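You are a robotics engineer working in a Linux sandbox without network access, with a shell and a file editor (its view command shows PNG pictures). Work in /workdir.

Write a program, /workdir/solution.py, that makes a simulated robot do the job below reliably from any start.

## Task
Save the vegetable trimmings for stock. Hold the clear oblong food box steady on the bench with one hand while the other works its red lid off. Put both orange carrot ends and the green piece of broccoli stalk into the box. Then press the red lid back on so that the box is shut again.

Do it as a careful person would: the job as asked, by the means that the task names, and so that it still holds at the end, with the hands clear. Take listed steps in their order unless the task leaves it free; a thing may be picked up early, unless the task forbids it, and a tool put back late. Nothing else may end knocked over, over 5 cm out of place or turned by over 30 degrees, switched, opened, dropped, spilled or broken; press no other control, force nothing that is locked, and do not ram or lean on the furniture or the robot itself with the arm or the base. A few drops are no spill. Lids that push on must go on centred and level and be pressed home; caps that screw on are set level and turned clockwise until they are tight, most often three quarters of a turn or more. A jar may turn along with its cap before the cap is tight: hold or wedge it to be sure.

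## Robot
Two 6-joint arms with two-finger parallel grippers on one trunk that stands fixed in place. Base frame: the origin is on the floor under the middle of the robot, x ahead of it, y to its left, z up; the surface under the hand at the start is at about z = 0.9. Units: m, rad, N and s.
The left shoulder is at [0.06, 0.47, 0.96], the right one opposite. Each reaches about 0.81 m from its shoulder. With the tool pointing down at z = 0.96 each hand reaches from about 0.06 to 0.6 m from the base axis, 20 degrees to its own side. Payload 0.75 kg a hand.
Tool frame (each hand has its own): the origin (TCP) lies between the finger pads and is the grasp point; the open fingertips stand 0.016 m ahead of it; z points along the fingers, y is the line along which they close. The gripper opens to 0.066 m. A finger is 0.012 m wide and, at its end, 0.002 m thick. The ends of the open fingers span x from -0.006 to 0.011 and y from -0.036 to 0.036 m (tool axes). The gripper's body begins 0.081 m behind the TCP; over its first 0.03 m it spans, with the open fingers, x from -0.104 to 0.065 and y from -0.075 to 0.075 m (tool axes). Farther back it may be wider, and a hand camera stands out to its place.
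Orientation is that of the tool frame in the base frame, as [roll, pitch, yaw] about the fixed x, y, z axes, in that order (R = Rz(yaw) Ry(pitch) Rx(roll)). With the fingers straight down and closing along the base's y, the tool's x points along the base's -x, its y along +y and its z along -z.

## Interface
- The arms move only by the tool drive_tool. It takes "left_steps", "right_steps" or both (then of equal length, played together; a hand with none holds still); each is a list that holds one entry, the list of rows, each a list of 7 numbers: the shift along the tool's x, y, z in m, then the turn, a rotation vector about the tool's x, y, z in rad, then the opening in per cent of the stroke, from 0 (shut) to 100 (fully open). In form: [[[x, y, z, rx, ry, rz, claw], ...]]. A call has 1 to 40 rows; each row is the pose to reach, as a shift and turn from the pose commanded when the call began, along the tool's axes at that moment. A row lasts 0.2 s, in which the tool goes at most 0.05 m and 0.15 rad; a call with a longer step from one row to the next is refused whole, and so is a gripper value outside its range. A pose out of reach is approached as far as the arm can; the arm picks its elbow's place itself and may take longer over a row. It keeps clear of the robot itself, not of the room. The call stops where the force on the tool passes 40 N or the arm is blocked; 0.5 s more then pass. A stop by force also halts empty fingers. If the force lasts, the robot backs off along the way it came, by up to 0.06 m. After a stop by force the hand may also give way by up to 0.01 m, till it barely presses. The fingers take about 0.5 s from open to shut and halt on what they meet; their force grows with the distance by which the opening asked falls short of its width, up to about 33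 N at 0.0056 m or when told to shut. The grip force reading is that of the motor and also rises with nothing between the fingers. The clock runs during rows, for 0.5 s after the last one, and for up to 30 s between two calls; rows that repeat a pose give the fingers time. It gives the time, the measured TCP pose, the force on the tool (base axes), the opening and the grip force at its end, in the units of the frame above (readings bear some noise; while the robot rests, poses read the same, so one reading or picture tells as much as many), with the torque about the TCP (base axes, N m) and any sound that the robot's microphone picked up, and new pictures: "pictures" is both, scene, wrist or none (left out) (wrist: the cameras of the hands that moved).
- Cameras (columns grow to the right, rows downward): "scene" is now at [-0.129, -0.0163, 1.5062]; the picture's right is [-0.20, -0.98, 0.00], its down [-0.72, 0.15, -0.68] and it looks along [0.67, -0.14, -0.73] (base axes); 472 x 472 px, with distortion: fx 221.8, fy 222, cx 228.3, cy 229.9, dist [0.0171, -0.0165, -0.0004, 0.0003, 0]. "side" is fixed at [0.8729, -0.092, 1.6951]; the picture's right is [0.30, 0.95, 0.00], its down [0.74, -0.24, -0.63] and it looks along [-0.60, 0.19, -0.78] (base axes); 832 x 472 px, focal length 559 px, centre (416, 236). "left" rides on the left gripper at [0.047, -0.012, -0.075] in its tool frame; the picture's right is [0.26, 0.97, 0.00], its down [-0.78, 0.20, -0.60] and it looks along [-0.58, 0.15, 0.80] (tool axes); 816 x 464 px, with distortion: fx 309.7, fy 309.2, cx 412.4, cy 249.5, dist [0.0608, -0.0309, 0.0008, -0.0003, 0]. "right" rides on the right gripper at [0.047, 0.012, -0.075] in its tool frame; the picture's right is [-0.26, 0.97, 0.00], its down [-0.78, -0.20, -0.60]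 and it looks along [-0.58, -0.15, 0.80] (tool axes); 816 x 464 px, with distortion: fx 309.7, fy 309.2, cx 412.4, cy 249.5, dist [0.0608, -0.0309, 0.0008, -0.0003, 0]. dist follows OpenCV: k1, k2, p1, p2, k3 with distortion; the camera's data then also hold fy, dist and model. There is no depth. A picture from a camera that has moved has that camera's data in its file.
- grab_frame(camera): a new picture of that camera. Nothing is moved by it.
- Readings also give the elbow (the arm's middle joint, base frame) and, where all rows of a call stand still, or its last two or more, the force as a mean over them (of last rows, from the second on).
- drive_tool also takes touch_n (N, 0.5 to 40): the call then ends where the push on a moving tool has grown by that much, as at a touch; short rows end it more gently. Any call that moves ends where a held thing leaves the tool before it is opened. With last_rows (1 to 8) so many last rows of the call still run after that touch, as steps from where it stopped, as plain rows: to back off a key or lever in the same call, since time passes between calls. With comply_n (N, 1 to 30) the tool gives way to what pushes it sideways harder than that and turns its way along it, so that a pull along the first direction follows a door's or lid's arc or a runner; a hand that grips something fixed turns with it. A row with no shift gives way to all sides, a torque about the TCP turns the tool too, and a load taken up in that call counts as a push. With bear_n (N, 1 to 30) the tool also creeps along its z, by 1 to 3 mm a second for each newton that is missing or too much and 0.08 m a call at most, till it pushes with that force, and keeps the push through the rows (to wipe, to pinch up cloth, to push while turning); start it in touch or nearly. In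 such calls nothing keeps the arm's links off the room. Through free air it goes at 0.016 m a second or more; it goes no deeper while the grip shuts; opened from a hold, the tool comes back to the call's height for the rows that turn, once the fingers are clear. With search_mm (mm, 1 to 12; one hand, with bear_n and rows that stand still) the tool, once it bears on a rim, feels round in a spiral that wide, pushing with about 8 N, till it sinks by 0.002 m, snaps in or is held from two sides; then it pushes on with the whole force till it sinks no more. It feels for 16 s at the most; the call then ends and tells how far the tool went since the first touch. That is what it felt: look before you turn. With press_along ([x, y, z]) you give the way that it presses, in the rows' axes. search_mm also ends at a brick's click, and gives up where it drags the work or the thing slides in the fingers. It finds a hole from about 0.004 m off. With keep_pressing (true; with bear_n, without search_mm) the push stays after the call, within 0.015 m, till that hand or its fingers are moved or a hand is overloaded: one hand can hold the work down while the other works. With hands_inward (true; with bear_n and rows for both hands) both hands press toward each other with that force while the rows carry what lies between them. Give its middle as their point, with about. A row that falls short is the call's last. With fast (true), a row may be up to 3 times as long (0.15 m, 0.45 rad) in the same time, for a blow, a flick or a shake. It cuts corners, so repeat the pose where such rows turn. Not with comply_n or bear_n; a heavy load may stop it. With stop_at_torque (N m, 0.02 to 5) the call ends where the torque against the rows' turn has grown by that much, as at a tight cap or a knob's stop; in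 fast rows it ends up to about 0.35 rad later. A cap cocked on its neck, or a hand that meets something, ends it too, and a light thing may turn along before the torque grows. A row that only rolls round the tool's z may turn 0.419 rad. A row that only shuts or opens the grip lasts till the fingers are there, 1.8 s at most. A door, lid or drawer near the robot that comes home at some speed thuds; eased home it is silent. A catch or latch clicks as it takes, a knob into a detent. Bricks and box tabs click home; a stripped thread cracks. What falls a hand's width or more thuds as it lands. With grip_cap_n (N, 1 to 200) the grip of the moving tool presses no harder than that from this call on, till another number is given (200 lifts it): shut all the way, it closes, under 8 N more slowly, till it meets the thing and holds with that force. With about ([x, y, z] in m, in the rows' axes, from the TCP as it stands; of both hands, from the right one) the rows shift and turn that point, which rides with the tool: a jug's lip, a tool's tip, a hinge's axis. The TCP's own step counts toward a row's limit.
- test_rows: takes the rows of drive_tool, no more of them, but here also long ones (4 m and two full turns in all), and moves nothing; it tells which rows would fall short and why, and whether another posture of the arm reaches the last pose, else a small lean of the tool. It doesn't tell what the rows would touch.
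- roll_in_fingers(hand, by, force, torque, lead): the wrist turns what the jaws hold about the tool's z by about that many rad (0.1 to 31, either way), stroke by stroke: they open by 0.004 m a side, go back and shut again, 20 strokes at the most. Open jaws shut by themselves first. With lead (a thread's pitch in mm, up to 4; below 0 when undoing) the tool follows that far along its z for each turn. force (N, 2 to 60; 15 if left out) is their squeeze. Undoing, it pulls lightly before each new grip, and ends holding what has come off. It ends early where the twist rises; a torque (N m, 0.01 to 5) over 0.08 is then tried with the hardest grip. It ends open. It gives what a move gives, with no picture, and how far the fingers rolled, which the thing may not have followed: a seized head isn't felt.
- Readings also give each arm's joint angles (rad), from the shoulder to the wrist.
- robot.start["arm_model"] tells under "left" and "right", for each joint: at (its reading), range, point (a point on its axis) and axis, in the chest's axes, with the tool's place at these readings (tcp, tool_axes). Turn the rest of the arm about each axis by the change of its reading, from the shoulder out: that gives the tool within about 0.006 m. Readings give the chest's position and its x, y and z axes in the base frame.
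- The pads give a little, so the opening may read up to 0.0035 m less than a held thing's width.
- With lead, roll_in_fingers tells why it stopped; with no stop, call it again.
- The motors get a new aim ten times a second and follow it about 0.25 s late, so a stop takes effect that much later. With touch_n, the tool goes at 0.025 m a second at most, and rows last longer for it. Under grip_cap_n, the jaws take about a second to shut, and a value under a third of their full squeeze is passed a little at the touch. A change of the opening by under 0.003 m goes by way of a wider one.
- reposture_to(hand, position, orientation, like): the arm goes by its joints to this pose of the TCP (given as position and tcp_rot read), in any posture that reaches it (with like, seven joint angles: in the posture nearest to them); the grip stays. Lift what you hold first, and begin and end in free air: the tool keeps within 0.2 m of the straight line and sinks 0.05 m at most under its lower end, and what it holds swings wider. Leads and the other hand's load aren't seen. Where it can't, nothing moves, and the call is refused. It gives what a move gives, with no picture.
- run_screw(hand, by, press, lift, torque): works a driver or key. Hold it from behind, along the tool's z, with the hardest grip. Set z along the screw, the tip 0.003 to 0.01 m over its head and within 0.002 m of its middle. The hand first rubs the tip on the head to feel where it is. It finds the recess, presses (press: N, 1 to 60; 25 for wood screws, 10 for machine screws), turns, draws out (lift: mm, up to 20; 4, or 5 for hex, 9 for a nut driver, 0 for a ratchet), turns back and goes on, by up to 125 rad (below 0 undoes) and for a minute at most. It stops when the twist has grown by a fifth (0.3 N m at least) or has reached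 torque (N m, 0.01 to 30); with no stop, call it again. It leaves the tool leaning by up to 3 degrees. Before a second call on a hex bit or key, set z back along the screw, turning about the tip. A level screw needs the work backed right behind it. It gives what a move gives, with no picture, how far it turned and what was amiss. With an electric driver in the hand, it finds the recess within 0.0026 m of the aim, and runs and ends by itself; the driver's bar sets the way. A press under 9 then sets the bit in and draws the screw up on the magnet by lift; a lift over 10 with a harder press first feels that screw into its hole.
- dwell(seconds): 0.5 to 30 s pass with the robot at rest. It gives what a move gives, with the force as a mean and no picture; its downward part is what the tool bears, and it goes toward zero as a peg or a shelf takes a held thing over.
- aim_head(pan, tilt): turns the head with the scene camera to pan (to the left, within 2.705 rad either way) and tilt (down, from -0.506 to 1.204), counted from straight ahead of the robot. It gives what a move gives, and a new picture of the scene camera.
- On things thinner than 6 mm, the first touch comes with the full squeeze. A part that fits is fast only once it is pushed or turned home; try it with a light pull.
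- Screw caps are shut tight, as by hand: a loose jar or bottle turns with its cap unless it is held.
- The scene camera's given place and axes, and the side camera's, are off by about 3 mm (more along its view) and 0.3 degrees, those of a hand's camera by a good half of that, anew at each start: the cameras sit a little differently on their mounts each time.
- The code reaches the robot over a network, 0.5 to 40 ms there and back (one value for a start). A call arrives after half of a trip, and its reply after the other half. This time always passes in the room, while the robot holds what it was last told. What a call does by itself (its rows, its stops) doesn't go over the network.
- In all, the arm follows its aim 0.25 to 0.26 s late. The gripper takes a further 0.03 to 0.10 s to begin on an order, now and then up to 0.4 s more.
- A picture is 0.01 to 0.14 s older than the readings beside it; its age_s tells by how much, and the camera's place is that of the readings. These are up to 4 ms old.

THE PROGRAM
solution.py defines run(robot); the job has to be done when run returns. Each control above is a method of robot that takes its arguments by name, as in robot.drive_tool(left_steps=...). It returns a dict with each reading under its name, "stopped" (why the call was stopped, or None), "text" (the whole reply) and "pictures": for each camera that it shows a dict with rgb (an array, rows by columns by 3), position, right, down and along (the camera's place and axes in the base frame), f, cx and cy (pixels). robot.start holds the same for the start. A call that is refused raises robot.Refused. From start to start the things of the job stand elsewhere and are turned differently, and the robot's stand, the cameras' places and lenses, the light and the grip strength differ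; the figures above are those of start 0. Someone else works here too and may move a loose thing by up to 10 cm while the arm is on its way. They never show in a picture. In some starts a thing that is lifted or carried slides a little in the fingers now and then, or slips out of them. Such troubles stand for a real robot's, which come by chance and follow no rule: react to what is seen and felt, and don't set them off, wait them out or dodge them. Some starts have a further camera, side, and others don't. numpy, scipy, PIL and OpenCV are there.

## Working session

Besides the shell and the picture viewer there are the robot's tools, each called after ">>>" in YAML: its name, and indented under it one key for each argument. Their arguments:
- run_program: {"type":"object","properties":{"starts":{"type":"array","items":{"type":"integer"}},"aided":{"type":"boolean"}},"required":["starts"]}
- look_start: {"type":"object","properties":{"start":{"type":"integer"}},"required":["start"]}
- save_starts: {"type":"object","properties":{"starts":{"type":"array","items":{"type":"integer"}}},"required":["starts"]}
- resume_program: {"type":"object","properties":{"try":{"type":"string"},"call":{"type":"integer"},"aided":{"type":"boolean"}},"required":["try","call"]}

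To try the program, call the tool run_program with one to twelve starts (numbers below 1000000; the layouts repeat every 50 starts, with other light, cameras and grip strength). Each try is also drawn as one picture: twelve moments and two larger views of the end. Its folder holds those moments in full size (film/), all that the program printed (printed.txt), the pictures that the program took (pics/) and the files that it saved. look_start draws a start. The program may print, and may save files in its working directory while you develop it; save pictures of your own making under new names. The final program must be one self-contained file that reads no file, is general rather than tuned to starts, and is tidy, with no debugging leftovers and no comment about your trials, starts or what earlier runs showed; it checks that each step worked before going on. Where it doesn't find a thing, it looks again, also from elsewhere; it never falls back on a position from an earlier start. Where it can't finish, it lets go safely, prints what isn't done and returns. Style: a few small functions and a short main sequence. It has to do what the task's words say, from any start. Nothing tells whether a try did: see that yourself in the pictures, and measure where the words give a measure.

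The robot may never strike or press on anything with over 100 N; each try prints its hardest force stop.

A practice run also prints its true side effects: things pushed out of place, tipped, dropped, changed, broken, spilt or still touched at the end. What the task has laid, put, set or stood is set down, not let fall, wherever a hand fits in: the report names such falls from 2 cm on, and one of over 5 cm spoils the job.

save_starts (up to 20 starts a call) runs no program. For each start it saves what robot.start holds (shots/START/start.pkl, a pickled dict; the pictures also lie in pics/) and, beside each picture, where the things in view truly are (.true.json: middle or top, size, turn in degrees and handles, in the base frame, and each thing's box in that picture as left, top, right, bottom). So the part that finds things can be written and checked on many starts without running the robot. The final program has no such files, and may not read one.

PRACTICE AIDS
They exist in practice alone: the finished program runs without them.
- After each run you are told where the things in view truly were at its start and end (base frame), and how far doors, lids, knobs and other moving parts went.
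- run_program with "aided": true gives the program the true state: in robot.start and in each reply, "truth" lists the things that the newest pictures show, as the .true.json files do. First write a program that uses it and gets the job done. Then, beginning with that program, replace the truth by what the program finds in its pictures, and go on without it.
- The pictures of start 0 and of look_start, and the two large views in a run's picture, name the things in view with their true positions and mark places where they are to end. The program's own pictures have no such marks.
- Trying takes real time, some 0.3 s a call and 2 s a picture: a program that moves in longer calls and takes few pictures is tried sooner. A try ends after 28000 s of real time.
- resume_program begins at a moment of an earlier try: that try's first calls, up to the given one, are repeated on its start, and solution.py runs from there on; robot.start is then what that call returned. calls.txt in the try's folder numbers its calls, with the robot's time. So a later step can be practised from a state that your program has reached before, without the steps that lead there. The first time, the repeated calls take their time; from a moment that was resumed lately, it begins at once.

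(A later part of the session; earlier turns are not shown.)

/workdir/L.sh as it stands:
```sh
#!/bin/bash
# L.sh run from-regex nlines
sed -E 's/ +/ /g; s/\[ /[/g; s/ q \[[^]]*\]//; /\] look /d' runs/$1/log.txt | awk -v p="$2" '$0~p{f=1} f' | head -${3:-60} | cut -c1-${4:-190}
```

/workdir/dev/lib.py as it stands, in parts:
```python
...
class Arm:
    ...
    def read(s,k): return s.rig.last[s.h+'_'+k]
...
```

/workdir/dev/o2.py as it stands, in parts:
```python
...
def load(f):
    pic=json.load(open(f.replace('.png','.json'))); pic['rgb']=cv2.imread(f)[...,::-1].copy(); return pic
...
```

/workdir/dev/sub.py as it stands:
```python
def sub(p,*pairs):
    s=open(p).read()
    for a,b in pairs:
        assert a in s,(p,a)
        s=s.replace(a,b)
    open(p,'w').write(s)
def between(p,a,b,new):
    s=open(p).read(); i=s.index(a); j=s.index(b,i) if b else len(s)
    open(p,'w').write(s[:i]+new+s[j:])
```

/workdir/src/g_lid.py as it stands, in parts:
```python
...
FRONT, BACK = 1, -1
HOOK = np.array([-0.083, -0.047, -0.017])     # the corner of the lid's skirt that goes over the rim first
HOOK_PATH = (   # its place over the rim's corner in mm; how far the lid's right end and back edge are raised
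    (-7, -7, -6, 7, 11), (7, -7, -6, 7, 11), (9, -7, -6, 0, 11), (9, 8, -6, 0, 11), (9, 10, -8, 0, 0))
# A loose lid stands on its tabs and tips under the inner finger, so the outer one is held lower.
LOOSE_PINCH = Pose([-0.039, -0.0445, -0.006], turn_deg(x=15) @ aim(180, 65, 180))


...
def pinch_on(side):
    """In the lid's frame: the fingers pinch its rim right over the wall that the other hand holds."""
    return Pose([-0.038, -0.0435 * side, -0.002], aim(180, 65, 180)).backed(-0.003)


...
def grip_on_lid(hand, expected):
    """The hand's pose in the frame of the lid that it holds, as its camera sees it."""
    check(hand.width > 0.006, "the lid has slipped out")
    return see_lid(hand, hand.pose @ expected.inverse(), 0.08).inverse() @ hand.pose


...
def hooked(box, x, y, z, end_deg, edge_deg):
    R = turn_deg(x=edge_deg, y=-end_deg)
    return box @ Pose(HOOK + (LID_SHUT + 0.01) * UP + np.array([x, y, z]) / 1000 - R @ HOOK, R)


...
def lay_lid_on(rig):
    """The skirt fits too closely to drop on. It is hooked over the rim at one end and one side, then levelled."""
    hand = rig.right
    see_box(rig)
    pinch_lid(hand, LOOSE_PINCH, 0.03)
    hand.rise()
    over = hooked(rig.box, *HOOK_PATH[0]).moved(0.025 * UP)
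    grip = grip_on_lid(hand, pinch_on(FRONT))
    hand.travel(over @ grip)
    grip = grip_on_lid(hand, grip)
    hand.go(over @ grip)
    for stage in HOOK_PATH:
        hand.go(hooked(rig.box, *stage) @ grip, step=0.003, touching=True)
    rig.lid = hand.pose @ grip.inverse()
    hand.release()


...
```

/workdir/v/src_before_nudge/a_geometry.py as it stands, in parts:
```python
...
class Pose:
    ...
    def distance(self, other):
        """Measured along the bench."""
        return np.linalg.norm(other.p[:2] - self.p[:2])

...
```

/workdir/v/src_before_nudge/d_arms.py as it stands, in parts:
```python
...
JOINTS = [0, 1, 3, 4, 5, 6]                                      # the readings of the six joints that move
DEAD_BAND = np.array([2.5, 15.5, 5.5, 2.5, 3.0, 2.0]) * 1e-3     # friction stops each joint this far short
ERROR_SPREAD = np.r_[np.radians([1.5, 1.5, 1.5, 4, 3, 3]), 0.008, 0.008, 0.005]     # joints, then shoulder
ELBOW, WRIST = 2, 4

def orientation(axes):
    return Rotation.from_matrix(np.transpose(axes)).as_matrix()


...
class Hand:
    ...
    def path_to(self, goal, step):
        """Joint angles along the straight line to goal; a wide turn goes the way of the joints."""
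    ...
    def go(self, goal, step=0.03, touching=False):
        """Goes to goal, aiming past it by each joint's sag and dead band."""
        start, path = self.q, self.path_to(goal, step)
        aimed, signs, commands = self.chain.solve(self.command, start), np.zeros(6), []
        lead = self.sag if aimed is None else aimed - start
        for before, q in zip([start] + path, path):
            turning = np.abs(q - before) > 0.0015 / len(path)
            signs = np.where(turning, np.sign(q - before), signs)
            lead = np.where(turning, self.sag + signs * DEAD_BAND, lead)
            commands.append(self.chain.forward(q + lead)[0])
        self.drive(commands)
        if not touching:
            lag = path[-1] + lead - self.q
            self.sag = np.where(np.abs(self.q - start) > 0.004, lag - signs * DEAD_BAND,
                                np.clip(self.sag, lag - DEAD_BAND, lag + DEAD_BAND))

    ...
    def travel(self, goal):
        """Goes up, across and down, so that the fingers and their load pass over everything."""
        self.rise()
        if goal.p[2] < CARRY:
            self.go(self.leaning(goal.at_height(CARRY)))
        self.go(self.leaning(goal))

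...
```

```bash
cd /workdir; python3 - <<'E'
exec(open('dev/sub.py').read())
p='src/g_lid.py'
between(p,'HOOK_PATH = (','# A loose lid','''HOOK_PATH = (   # its place over the rim's corner in mm; how far the lid's right end and back edge are raised
    (-7, -7, 27, 7, 0), (-7, -7, 14, 7, 0), (-7, -7, 2, 7, 0),     # the left tab comes down beside the box,
    (6, -7, 2, 7, 0), (8, -7, 2, 0, 0),                            # meets it and lets the right tab down;
    (7, -7, -6, 0, 18), (7, 10, -6, 0, 18), (7, 11, -8, 0, 5))     # then the front skirt does the same
''')
between(p,'    over = hooked','    rig.lid = hand.pose @','''    grip = grip_on_lid(hand, pinch_on(FRONT))
    hand.travel(hooked(rig.box, *HOOK_PATH[0]) @ grip)
    grip = grip_on_lid(hand, grip)
    for index, stage in enumerate(HOOK_PATH[1:]):
        hand.go(hooked(rig.box, *stage) @ grip, step=0.003, touching=index > 0)
''')
p='src/d_arms.py'
sub(p,("DEAD_BAND = np.array([2.5, 15.5, 5.5, 2.5, 3.0, 2.0]) * 1e-3     # friction stops each joint this far short\n",""),
("def orientation(axes):",'''def dead_band(reach):
    """How far short friction stops each joint; the shoulder's friction grows with its load."""
    return np.array([3.2, max(41 * reach, 12), 8, 2.2, 4.3, 2.4]) * 1e-3


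def orientation(axes):'''),
("        start, path = self.q, self.path_to(goal, step)\n","        start, path, band = self.q, self.path_to(goal, step), dead_band(self.shoulder.distance(goal))\n"),
("DEAD_BAND","band"))
E
grep -n "band" src/d_arms.py; cat t24.py; python3 show.py v/a.png 2 1 '035_start5:215' '035_start6:223,287' '035_start9:280' 2>&1 | tail -1; grep -B3 "fit_box" runs/035_start6/log.txt | grep look | tail -3;  grep -B3 "fit_box" runs/035_start9/log.txt | grep look | tail -1
```

```text
8:def dead_band(reach):
147:        """Goes to goal, aiming past it by each joint's sag and dead band."""
148:        start, path, band = self.q, self.path_to(goal, step), dead_band(self.shoulder.distance(goal))
154:            lead = np.where(turning, self.sag + signs * band, lead)
159:            self.sag = np.where(np.abs(self.q - start) > 0.004, lag - signs * band,
160:                                np.clip(self.sag, lag - band, lag + band))
exec(open('/workdir/dev/o2.py').read())
import re
def cases(pattern):
    for run in sorted(glob.glob(pattern)):
        if not os.path.exists(run+'/views.pkl'): continue
        L=open(run+'/log.txt').read().split('\n'); V=views(run); last=None
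        for l in L:
            m=re.search(r'\[(\d+)\] look',l)
            if m: last=int(m.group(1))
            if '= fit_box' in l and last in V: yield run,V[last]
def one(a):
    run,d=a; v=mkview(d); t=time.process_time(); B=fit_box(v,Pose(*d['box'])); t=time.process_time()-t
    T=[t for t in d['truth'] or [] if t['name']=='food box']
    if not T or B is None: return '%s %d %s %s'%(run[5:],d['call'],B and B.p,T)
    T=T[0]
    return '%s %d d=%s dz=%.1f dyaw=%.1f w=%.3f %.1fs'%(run[5:],d['call'],((B.p-T['centre'])[:2]*1000).round(1),B.p[2]*1000-900,(B.yaw_deg-T['yaw']+90)%180-90,d['width'],t)
if __name__=='__main__':
    from multiprocessing import Pool
    with Pool(2) as p:
        for l in p.imap(one,list(cases(sys.argv[1]))): print(l)
    [159] look right
    [223] look right
    [287] look right
    [280] look right
```

```bash
cd /workdir && nproc; OMP_NUM_THREADS=1 python3 t24.py 'runs/035*' | awk '{print}' | cut -c1-80 | paste - - | column -t | cut -c1-200
```

```text
2bash: column: command not found
```

View /workdir/v/a.png

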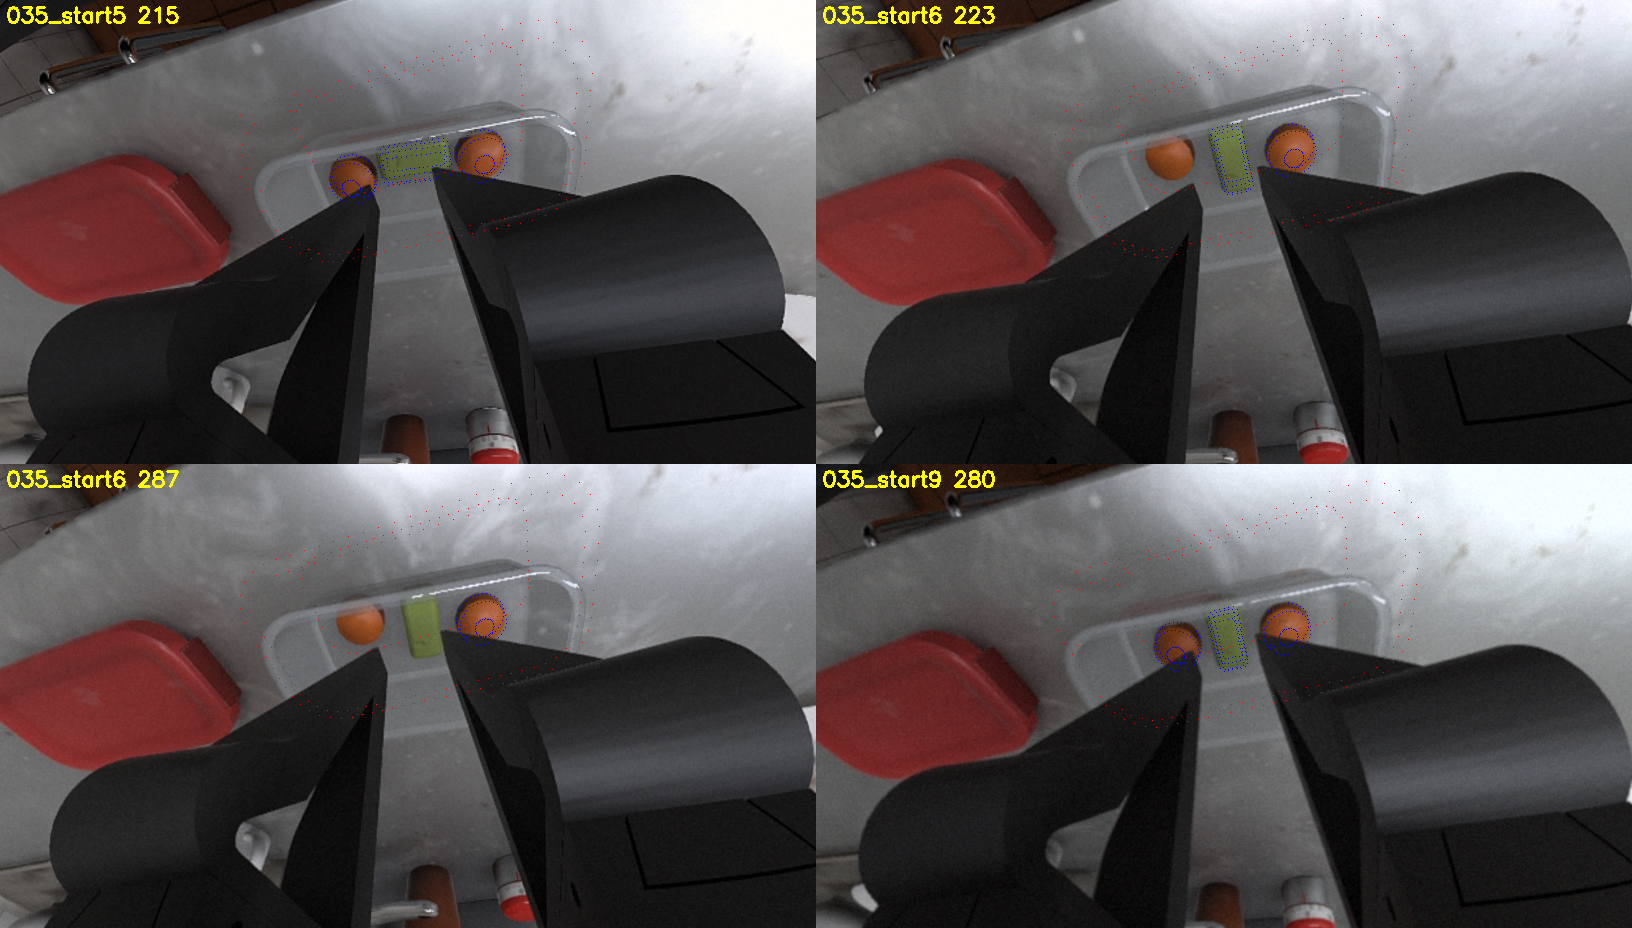

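```bash
cd /workdir && OMP_NUM_THREADS=1 python3 t24.py 'runs/035*' > v/t24.txt; sed -E 's/ +/ /g; s/035_start//; s/ [0-9.]+s$//' v/t24.txt | cut -c1-56 | paste - - - 
```

```text
1 72 d=[-2.6 2.9] dz=-1.3 dyaw=-0.0 w=0.066	1 82 d=[-7.1 0.2] dz=1.0 dyaw=2.3 w=0.031	1 92 d=[-3.4 3.9] dz=-1.0 dyaw=0.1 w=0.066
1 103 d=[-5.3 -2.3] dz=1.2 dyaw=-0.7 w=0.031	1 113 d=[-3.4 2.9] dz=-0.9 dyaw=-0.2 w=0.066	1 124 d=[-5. -3.4] dz=-0.0 dyaw=-1.9 w=0.020
1 134 d=[-3.4 3.3] dz=-0.5 dyaw=-0.1 w=0.066	1 140 d=[-3.8 3.1] dz=0.3 dyaw=-0.1 w=0.066	11 94 d=[-0.4 2.8] dz=-0.8 dyaw=0.1 w=0.066
11 111 d=[-1.7 3.6] dz=1.0 dyaw=0.5 w=0.066	11 121 d=[-4.7 3.5] dz=0.6 dyaw=3.6 w=0.030	11 131 d=[-0.5 2.7] dz=-0.7 dyaw=0.1 w=0.066
11 142 d=[-2.5 3.3] dz=0.6 dyaw=0.8 w=0.030	11 152 d=[-0.7 2.7] dz=-0.8 dyaw=0.3 w=0.066	11 163 d=[-0.4 3.4] dz=0.2 dyaw=-1.0 w=0.042
11 173 d=[-0.3 2.5] dz=-1.0 dyaw=-0.0 w=0.066	11 179 d=[-0.2 2.8] dz=-0.7 dyaw=0.4 w=0.066	12 85 d=[-0. 3.1] dz=-2.0 dyaw=0.3 w=0.066
12 96 d=[-2.2 3.3] dz=0.0 dyaw=0.3 w=0.031	12 106 d=[-0.6 3.8] dz=-1.1 dyaw=0.9 w=0.066	12 112 d=[-0.6 4.4] dz=-1.9 dyaw=1.0 w=0.066
12 118 d=[-0.7 5. ] dz=-1.7 dyaw=0.8 w=0.066	12 124 d=[-0.8 4.1] dz=-1.4 dyaw=1.1 w=0.066	12 130 d=[-0.4 4.6] dz=-1.7 dyaw=0.9 w=0.066
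12 136 d=[-0.4 4. ] dz=-1.6 dyaw=1.0 w=0.066	13 88 d=[-5.1 1.9] dz=-0.6 dyaw=-0.1 w=0.066	13 101 d=[-4.9 1.6] dz=-0.7 dyaw=0.1 w=0.066
13 116 d=[-5.2 1.5] dz=-0.1 dyaw=-0.5 w=0.031	13 126 d=[-5.2 1.4] dz=-0.0 dyaw=0.0 w=0.066	13 144 d=[-4.5 1.5] dz=0.3 dyaw=0.1 w=0.031
13 154 d=[-5.2 1. ] dz=-0.7 dyaw=0.3 w=0.066	13 165 d=[-6.7 1.1] dz=0.1 dyaw=-2.6 w=0.020	13 175 d=[-5.8 2.6] dz=0.1 dyaw=0.3 w=0.066
13 181 d=[-5.5 2.5] dz=-0.5 dyaw=0.2 w=0.066	15 71 d=[-4. -2.8] dz=-0.9 dyaw=0.0 w=0.066	15 81 d=[-4.1 -3.1] dz=-0.3 dyaw=-0.4 w=0.031
15 91 d=[-3.5 -2.8] dz=-1.2 dyaw=0.2 w=0.066	15 113 d=[-3.3 -2.9] dz=-1.1 dyaw=0.1 w=0.066	15 124 d=[-4.1 -3.2] dz=-0.8 dyaw=0.6 w=0.030
15 134 d=[-4.3 -2.9] dz=-0.7 dyaw=-0.1 w=0.066	15 140 d=[-3.6 -3. ] dz=-0.8 dyaw=-0.1 w=0.066	15 146 d=[-3.7 -2.9] dz=-0.7 dyaw=-0.2 w=0.066
15 152 d=[-3.9 -2.8] dz=-1.2 dyaw=0.8 w=0.066	15 158 d=[-3.2 -2.6] dz=-0.9 dyaw=-0.1 w=0.066	15 164 d=[-3.4 -2.6] dz=-1.2 dyaw=-0.1 w=0.066
21 72 d=[-5.4 -2.5] dz=0.2 dyaw=-0.1 w=0.066	21 83 d=[-5.1 -2.8] dz=-0.4 dyaw=0.6 w=0.031	21 93 d=[-5.8 -1.9] dz=-0.5 dyaw=-0.0 w=0.066
21 104 d=[-6.4 -2.9] dz=0.1 dyaw=-0.2 w=0.031	21 114 d=[-5.8 -2.3] dz=-0.1 dyaw=0.6 w=0.066	21 128 d=[-6. -2.2] dz=-0.1 dyaw=-0.1 w=0.066
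21 148 d=[-5.8 -2.3] dz=0.0 dyaw=-0.2 w=0.066	21 159 d=[-6.3 -2.8] dz=0.2 dyaw=-0.2 w=0.042	21 169 d=[-6. -2.5] dz=0.2 dyaw=-0.3 w=0.066
21 175 d=[-5.7 -3.4] dz=-0.1 dyaw=-0.3 w=0.066	25 90 d=[-6.9 2.4] dz=-0.7 dyaw=-0.2 w=0.066	25 101 None [{'name': 'food box', 'centre': [0.313, -0.0
25 103 None [{'name': 'food box', 'centre': [0.313, -0.0	25 105 d=[-2.9 -0.2] dz=-1.6 dyaw=0.1 w=0.031	25 107 d=[-6. -0.1] dz=-0.9 dyaw=1.1 w=0.031
25 117 d=[-6.8 1.3] dz=-0.1 dyaw=0.6 w=0.066	25 128 d=[-6.9 0. ] dz=0.4 dyaw=-0.2 w=0.031	25 138 d=[-6.6 1.3] dz=-1.2 dyaw=0.1 w=0.066
25 144 d=[-6.9 2.1] dz=-1.1 dyaw=0.7 w=0.066	25 150 d=[-7. 0.1] dz=-0.0 dyaw=0.3 w=0.066	25 156 d=[-6.3 2. ] dz=-1.0 dyaw=0.0 w=0.066
25 162 d=[-6.6 1. ] dz=-0.8 dyaw=0.5 w=0.066	25 168 d=[-6.9 2.2] dz=-1.4 dyaw=0.6 w=0.066	5 83 d=[-3.1 2.4] dz=-0.3 dyaw=-0.4 w=0.066
5 94 d=[-3.2 2.4] dz=-0.3 dyaw=-0.7 w=0.031	5 104 d=[-2.9 2.8] dz=-0.9 dyaw=-0.4 w=0.066	5 115 d=[-3.2 2.5] dz=-0.1 dyaw=-0.4 w=0.031
5 125 d=[-3. 2.2] dz=-0.3 dyaw=-0.5 w=0.066	5 136 d=[-2.2 2.2] dz=-0.2 dyaw=-0.4 w=0.042	5 146 d=[-3.3 2.8] dz=-0.7 dyaw=-0.6 w=0.066
5 152 d=[-2.9 2.6] dz=-1.0 dyaw=-0.6 w=0.066	5 215 d=[-6. 3.8] dz=0.3 dyaw=3.7 w=0.020	5 278 d=[-2.9 1.5] dz=-0.8 dyaw=1.2 w=0.020
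5 280 d=[-2.4 1.9] dz=0.0 dyaw=-0.6 w=0.020	5 343 d=[-4.8 2.9] dz=-0.3 dyaw=4.0 w=0.020	6 90 d=[3.5 1.7] dz=0.2 dyaw=-1.0 w=0.066
6 101 d=[3.7 2. ] dz=0.4 dyaw=-1.1 w=0.030	6 111 d=[4.3 1.5] dz=-0.9 dyaw=-0.9 w=0.066	6 122 d=[3.5 1.7] dz=0.3 dyaw=-0.6 w=0.030
6 132 d=[3.9 1.9] dz=-0.3 dyaw=-1.2 w=0.066	6 143 d=[3.8 2.3] dz=1.0 dyaw=-1.4 w=0.020	6 153 d=[4.8 1.5] dz=-0.4 dyaw=-1.0 w=0.066
6 159 d=[4.2 1.1] dz=-0.1 dyaw=-0.8 w=0.066	6 223 d=[ 1.5 -1.3] dz=3.4 dyaw=0.1 w=0.021	6 287 d=[-1.7 0.3] dz=5.4 dyaw=-0.6 w=0.020
7 92 d=[ 0.4 -1.3] dz=-2.5 dyaw=-0.2 w=0.066	7 103 d=[-3.3 -3. ] dz=0.7 dyaw=-0.2 w=0.031	7 113 d=[-1.3 -2.3] dz=-0.6 dyaw=-0.0 w=0.066
7 124 d=[-2.5 -4.2] dz=0.3 dyaw=-0.4 w=0.030	7 134 d=[-1.4 -2.8] dz=-0.4 dyaw=-0.3 w=0.066	7 153 d=[-1.2 -1.7] dz=-1.7 dyaw=-0.1 w=0.066
7 164 d=[-1.8 -4.7] dz=-0.4 dyaw=-0.2 w=0.042	7 174 d=[-1.6 -2.2] dz=-0.8 dyaw=-0.1 w=0.066	7 180 d=[-1.6 -1.8] dz=-0.4 dyaw=-0.4 w=0.066
8 72 d=[0.2 4.3] dz=-1.9 dyaw=-0.3 w=0.066	8 83 d=[0.3 0.4] dz=-3.0 dyaw=1.2 w=0.031	8 93 d=[-1.2 4.2] dz=-0.2 dyaw=-0.5 w=0.066
8 110 d=[-1.3 3.9] dz=-0.2 dyaw=-0.5 w=0.066	8 121 d=[0.2 3. ] dz=-1.0 dyaw=0.7 w=0.029	8 131 d=[-1. 3.9] dz=-0.1 dyaw=-0.3 w=0.066
8 142 d=[-1.3 1.5] dz=4.5 dyaw=2.2 w=0.042	8 152 d=[-1.1 3.9] dz=0.3 dyaw=-0.1 w=0.066	8 158 d=[-0.9 3.7] dz=-0.4 dyaw=-0.3 w=0.066
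9 110 d=[-0.1 1.1] dz=0.5 dyaw=1.0 w=0.066	9 121 d=[-0.2 1.2] dz=0.3 dyaw=1.2 w=0.031	9 131 d=[-0.4 1.4] dz=0.4 dyaw=1.2 w=0.066
9 142 d=[-0.8 1.3] dz=0.3 dyaw=1.3 w=0.031	9 152 d=[-0. 1.1] dz=-0.5 dyaw=1.3 w=0.066	9 163 d=[-1. 1.3] dz=0.9 dyaw=1.2 w=0.020
9 173 d=[0.5 1.2] dz=-1.0 dyaw=1.4 w=0.066	9 179 d=[0.9 0.7] dz=-1.0 dyaw=1.3 w=0.066	9 198 d=[-0.3 1.9] dz=-0.1 dyaw=1.0 w=0.066
9 217 d=[0.7 1.6] dz=-0.9 dyaw=1.3 w=0.066	9 280 d=[-3.6 0.4] dz=-2.6 dyaw=-0.0 w=0.020	
```

```bash
cd /workdir && for s in 12 15 25; do echo == $s; ./L.sh 035_start$s '> open_box' 400 230 | grep -E "take_stock|move_aside|free_spot|TROUBLE|put_in_box|fit_box" | awk '/no free place/{n++} n<2' ; done
```

```text
== 12
 > take_stock 
 = take_stock in[] out[car [581.1 -179.3 900. ] y-86.0 t0.0, bro [417. 8.5 899.9] y-10.3 t0.0, car [500.6 100.8 900. ] y-86.3 t0.0] 
 > move_aside , in[] out[car [581.1 -179.3 900. ] y-86.0 t0.0, bro [417. 8.5 899.9] y-10.3 t0.0, car [500.6 100.8 900. ] y-86.3 t0.0], bro [417. 8.5 899.9] y-10.3 t0.0, 
 = free_spot [447. -276.5 899.9] y-10.3 t0.0 
 !! TROUBLE the broccoli stalk is not where it was
 > take_stock 
 = take_stock in[] out[car [581.1 -179.3 900. ] y-86.0 t0.0, bro [512.9 15.9 899.9] y-4.4 t0.0, car [500.6 100.7 900. ] y-56.5 t0.0] 
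 = free_spot [477.6 -378.8 927. ] y-89.8 t0.0 
 > take_stock 
 = fit_box [460. -145.9 898. ] y-91.7 t0.5 
 = take_stock in[] out[car [580.7 -180.2 900. ] y-0.6 t0.0, bro [512.9 15.9 899.9] y-4.4 t0.0, car [500.6 100.8 900. ] y-86.3 t0.0] 
 > put_in_box , in[] out[car [580.7 -180.2 900. ] y-0.6 t0.0, bro [512.9 15.9 899.9] y-4.4 t0.0, car [500.6 100.8 900. ] y-86.3 t0.0], car [580.7 -180.2 900. ] y-0.6 t0.0, [1.7 0. 4.3] y180.0 t18.0
 = fit_box [457.8 -145.7 900. ] y-91.7 t0.1 
 > take_stock 
 = fit_box [459.4 -145.2 898.9] y-91.1 t0.3 
 = take_stock in[car [458.3 -108.8 901.2] y-91.9 t0.0] out[bro [512.9 15.8 899.9] y-4.4 t0.0, car [500.7 100.6 900. ] y-66.4 t0.0] 
 > move_aside , in[car [458.3 -108.8 901.2] y-91.9 t0.0] out[bro [512.9 15.8 899.9] y-4.4 t0.0, car [500.7 100.6 900. ] y-66.4 t0.0], car [500.7 100.6 900. ] y-66.4 t0.0
 !! TROUBLE there is no free place on the bench
 > take_stock 
 = fit_box [459.4 -144.6 898.1] y-91.0 t0.2 
 = take_stock in[car [458.1 -108.1 900.6] y-89.8 t0.0] out[bro [512.9 15.9 899.9] y-4.4 t0.0, car [500.6 100.7 900. ] y-56.5 t0.0] 
 > move_aside , in[car [458.1 -108.1 900.6] y-89.8 t0.0] out[bro [512.9 15.9 899.9] y-4.4 t0.0, car [500.6 100.7 900. ] y-56.5 t0.0], car [500.6 100.7 900. ] y-56.5 t0.0
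== 15
 > take_stock 
 = take_stock in[] out[car [499.4 -107.1 900. ] y-91.2 t0.0, car [495.6 61.1 900. ] y-76.8 t0.0, bro [418.1 105.5 899.9] y-39.2 t0.0] 
 = free_spot [421.9 -419.5 927. ] y-90.2 t0.0 
 > take_stock 
 = fit_box [408. -184.8 899.1] y-92.0 t0.2 
 = take_stock in[] out[car [499.5 -107.4 900. ] y-107.4 t0.0, car [495.7 61. 900. ] y-106.1 t0.0, bro [418.1 105.5 899.9] y-39.2 t0.0] 
 > put_in_box , in[] out[car [499.5 -107.4 900. ] y-107.4 t0.0, car [495.7 61. 900. ] y-106.1 t0.0, bro [418.1 105.5 899.9] y-39.2 t0.0], car [499.5 -107.4 900. ] y-107.4 t0.0, [-0.6 1. 4.1] y-60.0 t12.0
 = fit_box [407.9 -185.1 899.7] y-92.4 t0.2 
 > take_stock 
 = fit_box [408.5 -184.8 898.8] y-91.8 t0.4 
 = take_stock in[car [411.3 -146.3 900. ] y-90.9 t0.0] out[car [495.6 61.1 900. ] y-86.7 t0.0, bro [418.1 105.5 899.9] y-39.2 t0.0] 
 > move_aside , in[car [411.3 -146.3 900. ] y-90.9 t0.0] out[car [495.6 61.1 900. ] y-86.7 t0.0, bro [418.1 105.5 899.9] y-39.2 t0.0], car [495.6 61.1 900. ] y-86.7 t0.0
 = free_spot [435.6 16.1 900. ] y-86.7 t0.0 
 > take_stock 
 = fit_box [408.7 -184.9 898.9] y-91.9 t0.3 
 = take_stock in[car [411.4 -146.1 900.1] y-90.7 t0.0] out[car [434.2 14.4 900. ] y-88.5 t0.0, bro [417.9 105.8 899.9] y-38.8 t0.0] 
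 > put_in_box , in[car [411.4 -146.1 900.1] y-90.7 t0.0] out[car [434.2 14.4 900. ] y-88.5 t0.0, bro [417.9 105.8 899.9] y-38.8 t0.0], car [434.2 14.4 900. ] y-88.5 t0.0, [-1.9 1.1 4.5] y-30.0 t24.0
 = fit_box [407.9 -185.2 899.2] y-91.4 t0.3 
 > take_stock 
 = fit_box [407.7 -184.9 899.3] y-92.1 t0.2 
 = take_stock in[car [402.4 -219.2 900. ] y-88.8 t0.0, car [411.1 -146.2 900.1] y-89.6 t0.0] out[bro [417.9 105.8 899.9] y-38.8 t0.0] 
 > move_aside , in[car [402.4 -219.2 900. ] y-88.8 t0.0, car [411.1 -146.2 900.1] y-89.6 t0.0] out[bro [417.9 105.8 899.9] y-38.8 t0.0], bro [417.9 105.8 899.9] y-38.8 t0.0
 !! TROUBLE there is no free place on the bench
 > take_stock 
 = fit_box [408.4 -185. 899.2] y-92.1 t0.2 
 = take_stock in[car [402.5 -219.6 900. ] y-90.0 t0.0, car [411.2 -146.6 900.2] y-92.5 t0.0] out[bro [418.3 105.7 899.9] y-39.9 t0.0] 
 > move_aside , in[car [402.5 -219.6 900. ] y-90.0 t0.0, car [411.2 -146.6 900.2] y-92.5 t0.0] out[bro [418.3 105.7 899.9] y-39.9 t0.0], bro [418.3 105.7 899.9] y-39.9 t0.0
== 25
 > take_stock 
 = take_stock in[] out[car [443.1 -195. 900.1] y-75.9 t0.0, car [393. 3.2 900. ] y-79.5 t0.0, bro [300.7 98.8 899.9] y-51.4 t0.0] 
 > move_aside , in[] out[car [443.1 -195. 900.1] y-75.9 t0.0, car [393. 3.2 900. ] y-79.5 t0.0, bro [300.7 98.8 899.9] y-51.4 t0.0], car [393. 3.2 900. ] y-79.5 t0.0, 
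 = free_spot [453. -41.8 900. ] y-79.5 t0.0 
 > take_stock 
 = take_stock in[] out[car [443.2 -194.9 900.1] y-76.0 t0.0, car [453.2 -48. 900.1] y-99.6 t0.0, bro [301. 99.1 899.9] y-53.5 t0.0] 
 = free_spot [320.6 -375.2 927. ] y-89.8 t0.0 
 > take_stock 
 = fit_box [300.1 -141.6 899.3] y-89.2 t0.2 
 = take_stock in[] out[car [440.9 -195. 900. ] y-114.9 t0.0, car [453.2 -48. 900. ] y-59.8 t0.0, bro [300.9 99. 899.9] y-53.1 t0.0] 
 > put_in_box , in[] out[car [440.9 -195. 900. ] y-114.9 t0.0, car [453.2 -48. 900. ] y-59.8 t0.0, bro [300.9 99. 899.9] y-53.1 t0.0], car [440.9 -195. 900. ] y-114.9 t0.0, [-0. 0. 4.] y-30.0 t0.0
 = fit_box 
 = fit_box 
 = fit_box [310.1 -44.2 898.4] y-88.9 t0.7 
 = fit_box [307. -44.1 899.1] y-87.9 t0.3 
 > take_stock 
 = fit_box [306.2 -42.7 899.9] y-88.4 t0.3 
 = take_stock in[car [306.8 -8.1 900.1] y-87.5 t0.0] out[bro [300.9 99. 899.9] y-53.1 t0.0, car [452.8 -47.5 900. ] y-80.3 t0.0] 
 > put_in_box , in[car [306.8 -8.1 900.1] y-87.5 t0.0] out[bro [300.9 99. 899.9] y-53.1 t0.0, car [452.8 -47.5 900. ] y-80.3 t0.0], car [452.8 -47.5 900. ] y-80.3 t0.0, [-1.5 0.8 4.3] y-30.0 t18.0
 = fit_box [306.1 -44. 900.4] y-89.2 t0.1 
 > take_stock 
 = fit_box [306.4 -42.7 898.8] y-88.9 t0.2 
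 = take_stock in[car [306.4 -8.3 900. ] y-87.5 t0.0, car [303.3 -82.2 900.1] y-87.8 t0.0] out[bro [300.9 99. 899.9] y-53.1 t0.0] 
 > move_aside , in[car [306.4 -8.3 900. ] y-87.5 t0.0, car [303.3 -82.2 900.1] y-87.8 t0.0] out[bro [300.9 99. 899.9] y-53.1 t0.0], bro [300.9 99. 899.9] y-53.1 t0.0
 !! TROUBLE there is no free place on the bench
 > take_stock 
 = fit_box [306.1 -41.9 898.9] y-88.3 t0.5 
 = take_stock in[car [306.4 -7.5 900.7] y-88.0 t0.0, car [303.6 -81.2 900. ] y-85.0 t0.0] out[bro [300.8 99.1 899.9] y-53.3 t0.0] 
 > move_aside , in[car [306.4 -7.5 900.7] y-88.0 t0.0, car [303.6 -81.2 900. ] y-85.0 t0.0] out[bro [300.8 99.1 899.9] y-53.3 t0.0], bro [300.8 99.1 899.9] y-53.3 t0.0
```

```bash
cd /workdir && ls && wc -l src/*.py && cat build.sh && cat src/a_geometry.py src/b_shapes.py
```

```text
L.sh
build.sh
dev
hook.sh
lg.sh
lg2.sh
mk.sh
mont.py
pics
runs
shots
show.py
solution.py
src
start0
t1.py
t10.py
t11.py
t12.py
t13.py
t14.py
t15.py
t16.py
t17.py
t18.py
t19.py
t2.py
t20.py
t21.py
t22.py
t23.py
t24.py
t25.py
t26.py
t27.py
t28.py
t29.py
t3.py
t30.py
t4.py
t5.py
t6.py
t7.py
t8.py
t9.py
tab.py
v
  105 src/a_geometry.py
  107 src/b_shapes.py
  249 src/c_pictures.py
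  246 src/d_arms.py
  109 src/e_looking.py
  134 src/f_trimmings.py
  180 src/g_lid.py
   41 src/h_main.py
 1171 total
#!/bin/bash
cd /workdir; cat src/*.py "$@" > solution.py; python3 -m pyflakes solution.py 2>/dev/null | head; python3 -c "import ast;ast.parse(open('solution.py').read())"
"""Opens the food box, puts the vegetable trimmings in and presses the lid back on.

Units are m, rad and N, or degrees where a name says so. A hand's pose is that of the point
between its fingertips. The box's frame has its origin on the bench under its middle, the lid's
in the middle of its top; x runs along them to the robot's right, y away from the robot.
"""
import re
from collections import namedtuple
from copy import copy
from itertools import product

import cv2
import numpy as np
from scipy.optimize import least_squares
from scipy.spatial.transform import Rotation

UP = np.array([0.0, 0.0, 1.0])
BENCH = 0.9
RIM = 0.061                  # heights over the bench: the open box's rim,
LID_SHUT = 0.068             # the lid's top on the box,
LID_LYING = 0.027            # and the lid's top on the bench
CARRY = BENCH + 0.105        # fingertips this high take a load over the box
STROKE = 0.066
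TIP = np.array([0.0032, 0.0, 0.0166])    # the fingertips, seen from the TCP


class Trouble(Exception):
    """A step has not worked; it can be begun again."""


def check(condition, trouble):
    if not condition:
        raise Trouble(trouble)


# ---------------------------------------------------------------------------------- geometry

def turn(vector):
    return cv2.Rodrigues(np.asarray(vector, float))[0]


def turn_deg(x=0, y=0, z=0):
    return Rotation.from_euler("xyz", [x, y, z], degrees=True).as_matrix()


def aim(heading_deg, slope_deg, roll_deg=0):
    """Orientation of fingers that point along a heading and down; unrolled, the camera is below."""
    return turn_deg(y=90 + slope_deg, z=heading_deg) @ turn_deg(z=roll_deg)


class Pose:
    """A position p and an orientation R; @ applies it to another pose or to points."""

    def __init__(self, p=(0, 0, 0), R=np.eye(3)):
        self.p, self.R = np.array(p, float), R

    def __matmul__(self, other):
        if isinstance(other, Pose):
            return Pose(self @ other.p, self.R @ other.R)
        return np.asarray(other, float) @ self.R.T + self.p

    def inverse(self):
        return Pose(-self.p @ self.R, self.R.T)

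    def moved(self, shift=(0, 0, 0), by=(0, 0, 0), about=None):
        """Shifted, and turned by a rotation vector about a point, in the base's axes."""
        about, R = self.p if about is None else about, turn(by)
        return Pose(about + shift + R @ (self.p - about), R @ self.R)

    def backed(self, distance):
        return self @ Pose(-distance * UP)

    def at_height(self, z):
        return Pose([*self.p[:2], z], self.R)

    def way_to(self, other):
        return np.r_[other.p - self.p, Rotation.from_matrix(other.R @ self.R.T).as_rotvec()]

    def distance(self, other):
        """Measured along the bench."""
        return np.linalg.norm(other.p[:2] - self.p[:2])

    @property
    def yaw_deg(self):
        return np.degrees(np.arctan2(self.R[1, 0], self.R[0, 0]))


def on_bench(x, y, yaw_deg=0):
    return Pose([x, y, BENCH], turn_deg(z=yaw_deg))


def oblong(a, b, radius, z=0.0, count=120):
    """Evenly spaced points round a rounded rectangle of half sides a and b, and their normals."""
    angle = np.radians(np.r_[np.add.outer([0, 90, 180, 270], np.linspace(0, 90, 31)).ravel(), 360])
    sx, sy = np.repeat([(1, 1), (-1, 1), (-1, -1), (1, -1), (1, 1)], [31, 31, 31, 31, 1], axis=0).T
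    x, y = sx * (a - radius) + radius * np.cos(angle), sy * (b - radius) + radius * np.sin(angle)
    run = np.r_[0, np.cumsum(np.hypot(np.diff(x), np.diff(y)))]
    x, y, angle = (np.interp((np.arange(count) + 0.5) / count * run[-1], run, v) for v in (x, y, angle))
    return np.column_stack([x, y, 0 * x + z]), np.column_stack([np.cos(angle), np.sin(angle), 0 * x])


def solid(*rings):
    return np.vstack([oblong(*ring, count=36)[0] for ring in rings])


# ------------------------------------------------------------------------------------ shapes

Colour = namedtuple("Colour", "hues_deg saturation chroma")     # the least saturation; chroma at its most vivid
Kind = namedtuple("Kind", "name colour half_sides radius points")
Thing = namedtuple("Thing", "kind pose")

CARROT = Kind("carrot end", Colour((12, 42), 0.25, 70), (.016, .016), .016,
              solid((.016, .016, .016, 0), (.015, .015, .015, .0115), (.006, .006, .006, .017)))
STALK = Kind("broccoli stalk", Colour((58, 110), 0.2, 33), (.0225, .011), .003,
             solid((.0197, .0082, .002, 0), (.0225, .011, .004, .003), (.0225, .011, .004, .015),
                   (.0197, .0082, .002, .018)))
LID = Kind("lid", Colour((-25, 11), 0.33, 50), (.085, .0493), .031,
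           solid((.083, .047, .029, 0), (.085, .0493, .031, -.002), (.085, .0493, .031, -.017),
                 (.085, .025, .001, -LID_LYING)))
BOX = Kind("box", None, (.085, .0493), .02, solid((.071, .036, .018, 0), (.085, .0493, .031, LID_SHUT)))
TRIMMINGS = {CARROT.name: 2, STALK.name: 1}
BOX_RINGS = (.081, .045, .027, RIM), (.0755, .0395, .0215, RIM), (.069, .033, .017, .002)


def outside_by(local, half_sides, radius):
    """How far points lie outside a rounded rectangle, seen from above; below zero inside it."""
    over = np.abs(local[..., :2]) - half_sides + radius
    return np.linalg.norm(np.maximum(over, 0), axis=-1) + np.minimum(over.max(-1), 0) - radius


def gap(things, points):
    """The least distance of the points from the upright prisms round the things."""
    gaps = [1.0]
    for kind, pose in things:
        local = pose.inverse() @ points
        over = local[..., 2] - kind.points[:, 2].max()
        gaps.append(np.maximum(outside_by(local, kind.half_sides, kind.radius), over).min())
    return min(gaps)


def wall_room(box, points):
    """How far the points that are lower than the box's rim stay from its sloping walls."""
    local = box.inverse() @ points
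    local = local[local[:, 2] < RIM + 0.004]
    return (0.1 * local[:, 2] - outside_by(local, BOX_RINGS[2][:2], BOX_RINGS[2][2])).min()


def finger_corners(side, opening, depths):
    """A finger's four long edges at these depths behind its tip, in the hand's frame."""
    d = np.asarray(depths)[:, None]
    y = side * (opening / 2 + 0.0002)
    return [[x, y + side * out, 0] + d * [flare, side * spread, -1]
            for (x, flare), (out, spread) in product(((.0049, .205), (-.0048, -.361)), ((.003, .415), (0, .099)))]


def hand_points(opening):
    """Points on the fingers, on the front of the gripper's body and on its cameras."""
    depths = np.linspace(0, 0.08, 17)
    fingers = [edge for side in (1, -1) for edge in finger_corners(side, opening, depths)]
    rail = list(product((-.035, .03), np.linspace(-.075, .075, 9), [-.097]))
    cameras = list(product(np.linspace(-.107, .062, 10), (-.03, -.01, .01, .03), (-.097, -.12)))
    return np.vstack(fingers + [rail, cameras])


def edge_arrays(edges):
    return np.array(edges, float).transpose(1, 0, 2)


def finger_edges(eye):
    """Like every edge model: points, tangents and outward ways of the outline seen from eye."""
    edges = []
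    for side in (1, -1):
        near, _, _, far = finger_corners(side, STROKE, np.linspace(0.002, 0.03, 15))
        edges += [(p, near[1] - near[0], [1, 0, 0]) for p in near]
        edges += [(p, far[1] - far[0], [0, -side, 0]) for p in far]
        edges += [([x, side * 0.0332, 0], [1, 0, 0], [0, -side, 0]) for x in np.linspace(-.0032, .0033, 8)]
    return edge_arrays(edges)


def box_edges(eye):
    rings = [oblong(*ring, count=70) for ring in BOX_RINGS]
    return edge_arrays([(p, np.cross(UP, n), n) for points, normals in rings for p, n in zip(points, normals)])


def tab_edges(eye, end):
    outer, inner, half = end * 0.0847, end * 0.0835, 0.0252
    x = outer if eye[2] > -0.026 else inner
    edges = [([x, y, -LID_LYING], [0, 1, 0], -UP) for y in np.linspace(-0.9, 0.9, 14) * half]
    return edges + [([inner if y * eye[1] > half else outer, y * half, z - LID_LYING], UP, [0, y, 0])
                    for y in (1, -1) for z in (.0015, .003, .0045, .006)]


def lid_edges(eye):
    skirt, bevel_down, bevel_in = 0.017, 0.0018, 0.0024
    ring, normals = oblong(*LID.half_sides, LID.radius)
    tangents, facing = np.cross(UP, normals), ((eye - ring) * normals).sum(1)
    side_seen, top_seen = facing > 0, eye[2] > 0
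    bevel_seen = facing * bevel_down + (eye[2] + bevel_down) * bevel_in > 0
    hem, edges = side_seen & (eye[2] > -skirt), []
    if abs(eye[0]) > 0.088:
        end = np.sign(eye[0])
        hem &= (end * ring[:, 0] < 0.07) | (np.abs(ring[:, 1]) > 0.029)
        edges += tab_edges(eye, end)
    for i in np.flatnonzero(side_seen != np.roll(side_seen, 1)):
        p = ring[i] + (ring[i - 1] - ring[i]) * facing[i] / (facing[i] - facing[i - 1])
        edges += [(p - UP * share * skirt, UP, normals[i]) for share in (.25, .45, .65, .85)]
    for points, seen in ((ring - UP * bevel_down, side_seen != bevel_seen),
                         (ring - normals * bevel_in, bevel_seen != top_seen)):
        edges += zip(points[seen], tangents[seen], normals[seen] + UP)
    return edge_arrays(edges + [(p - UP * skirt, t, -UP) for p, t in zip(ring[hem], tangents[hem])])
```

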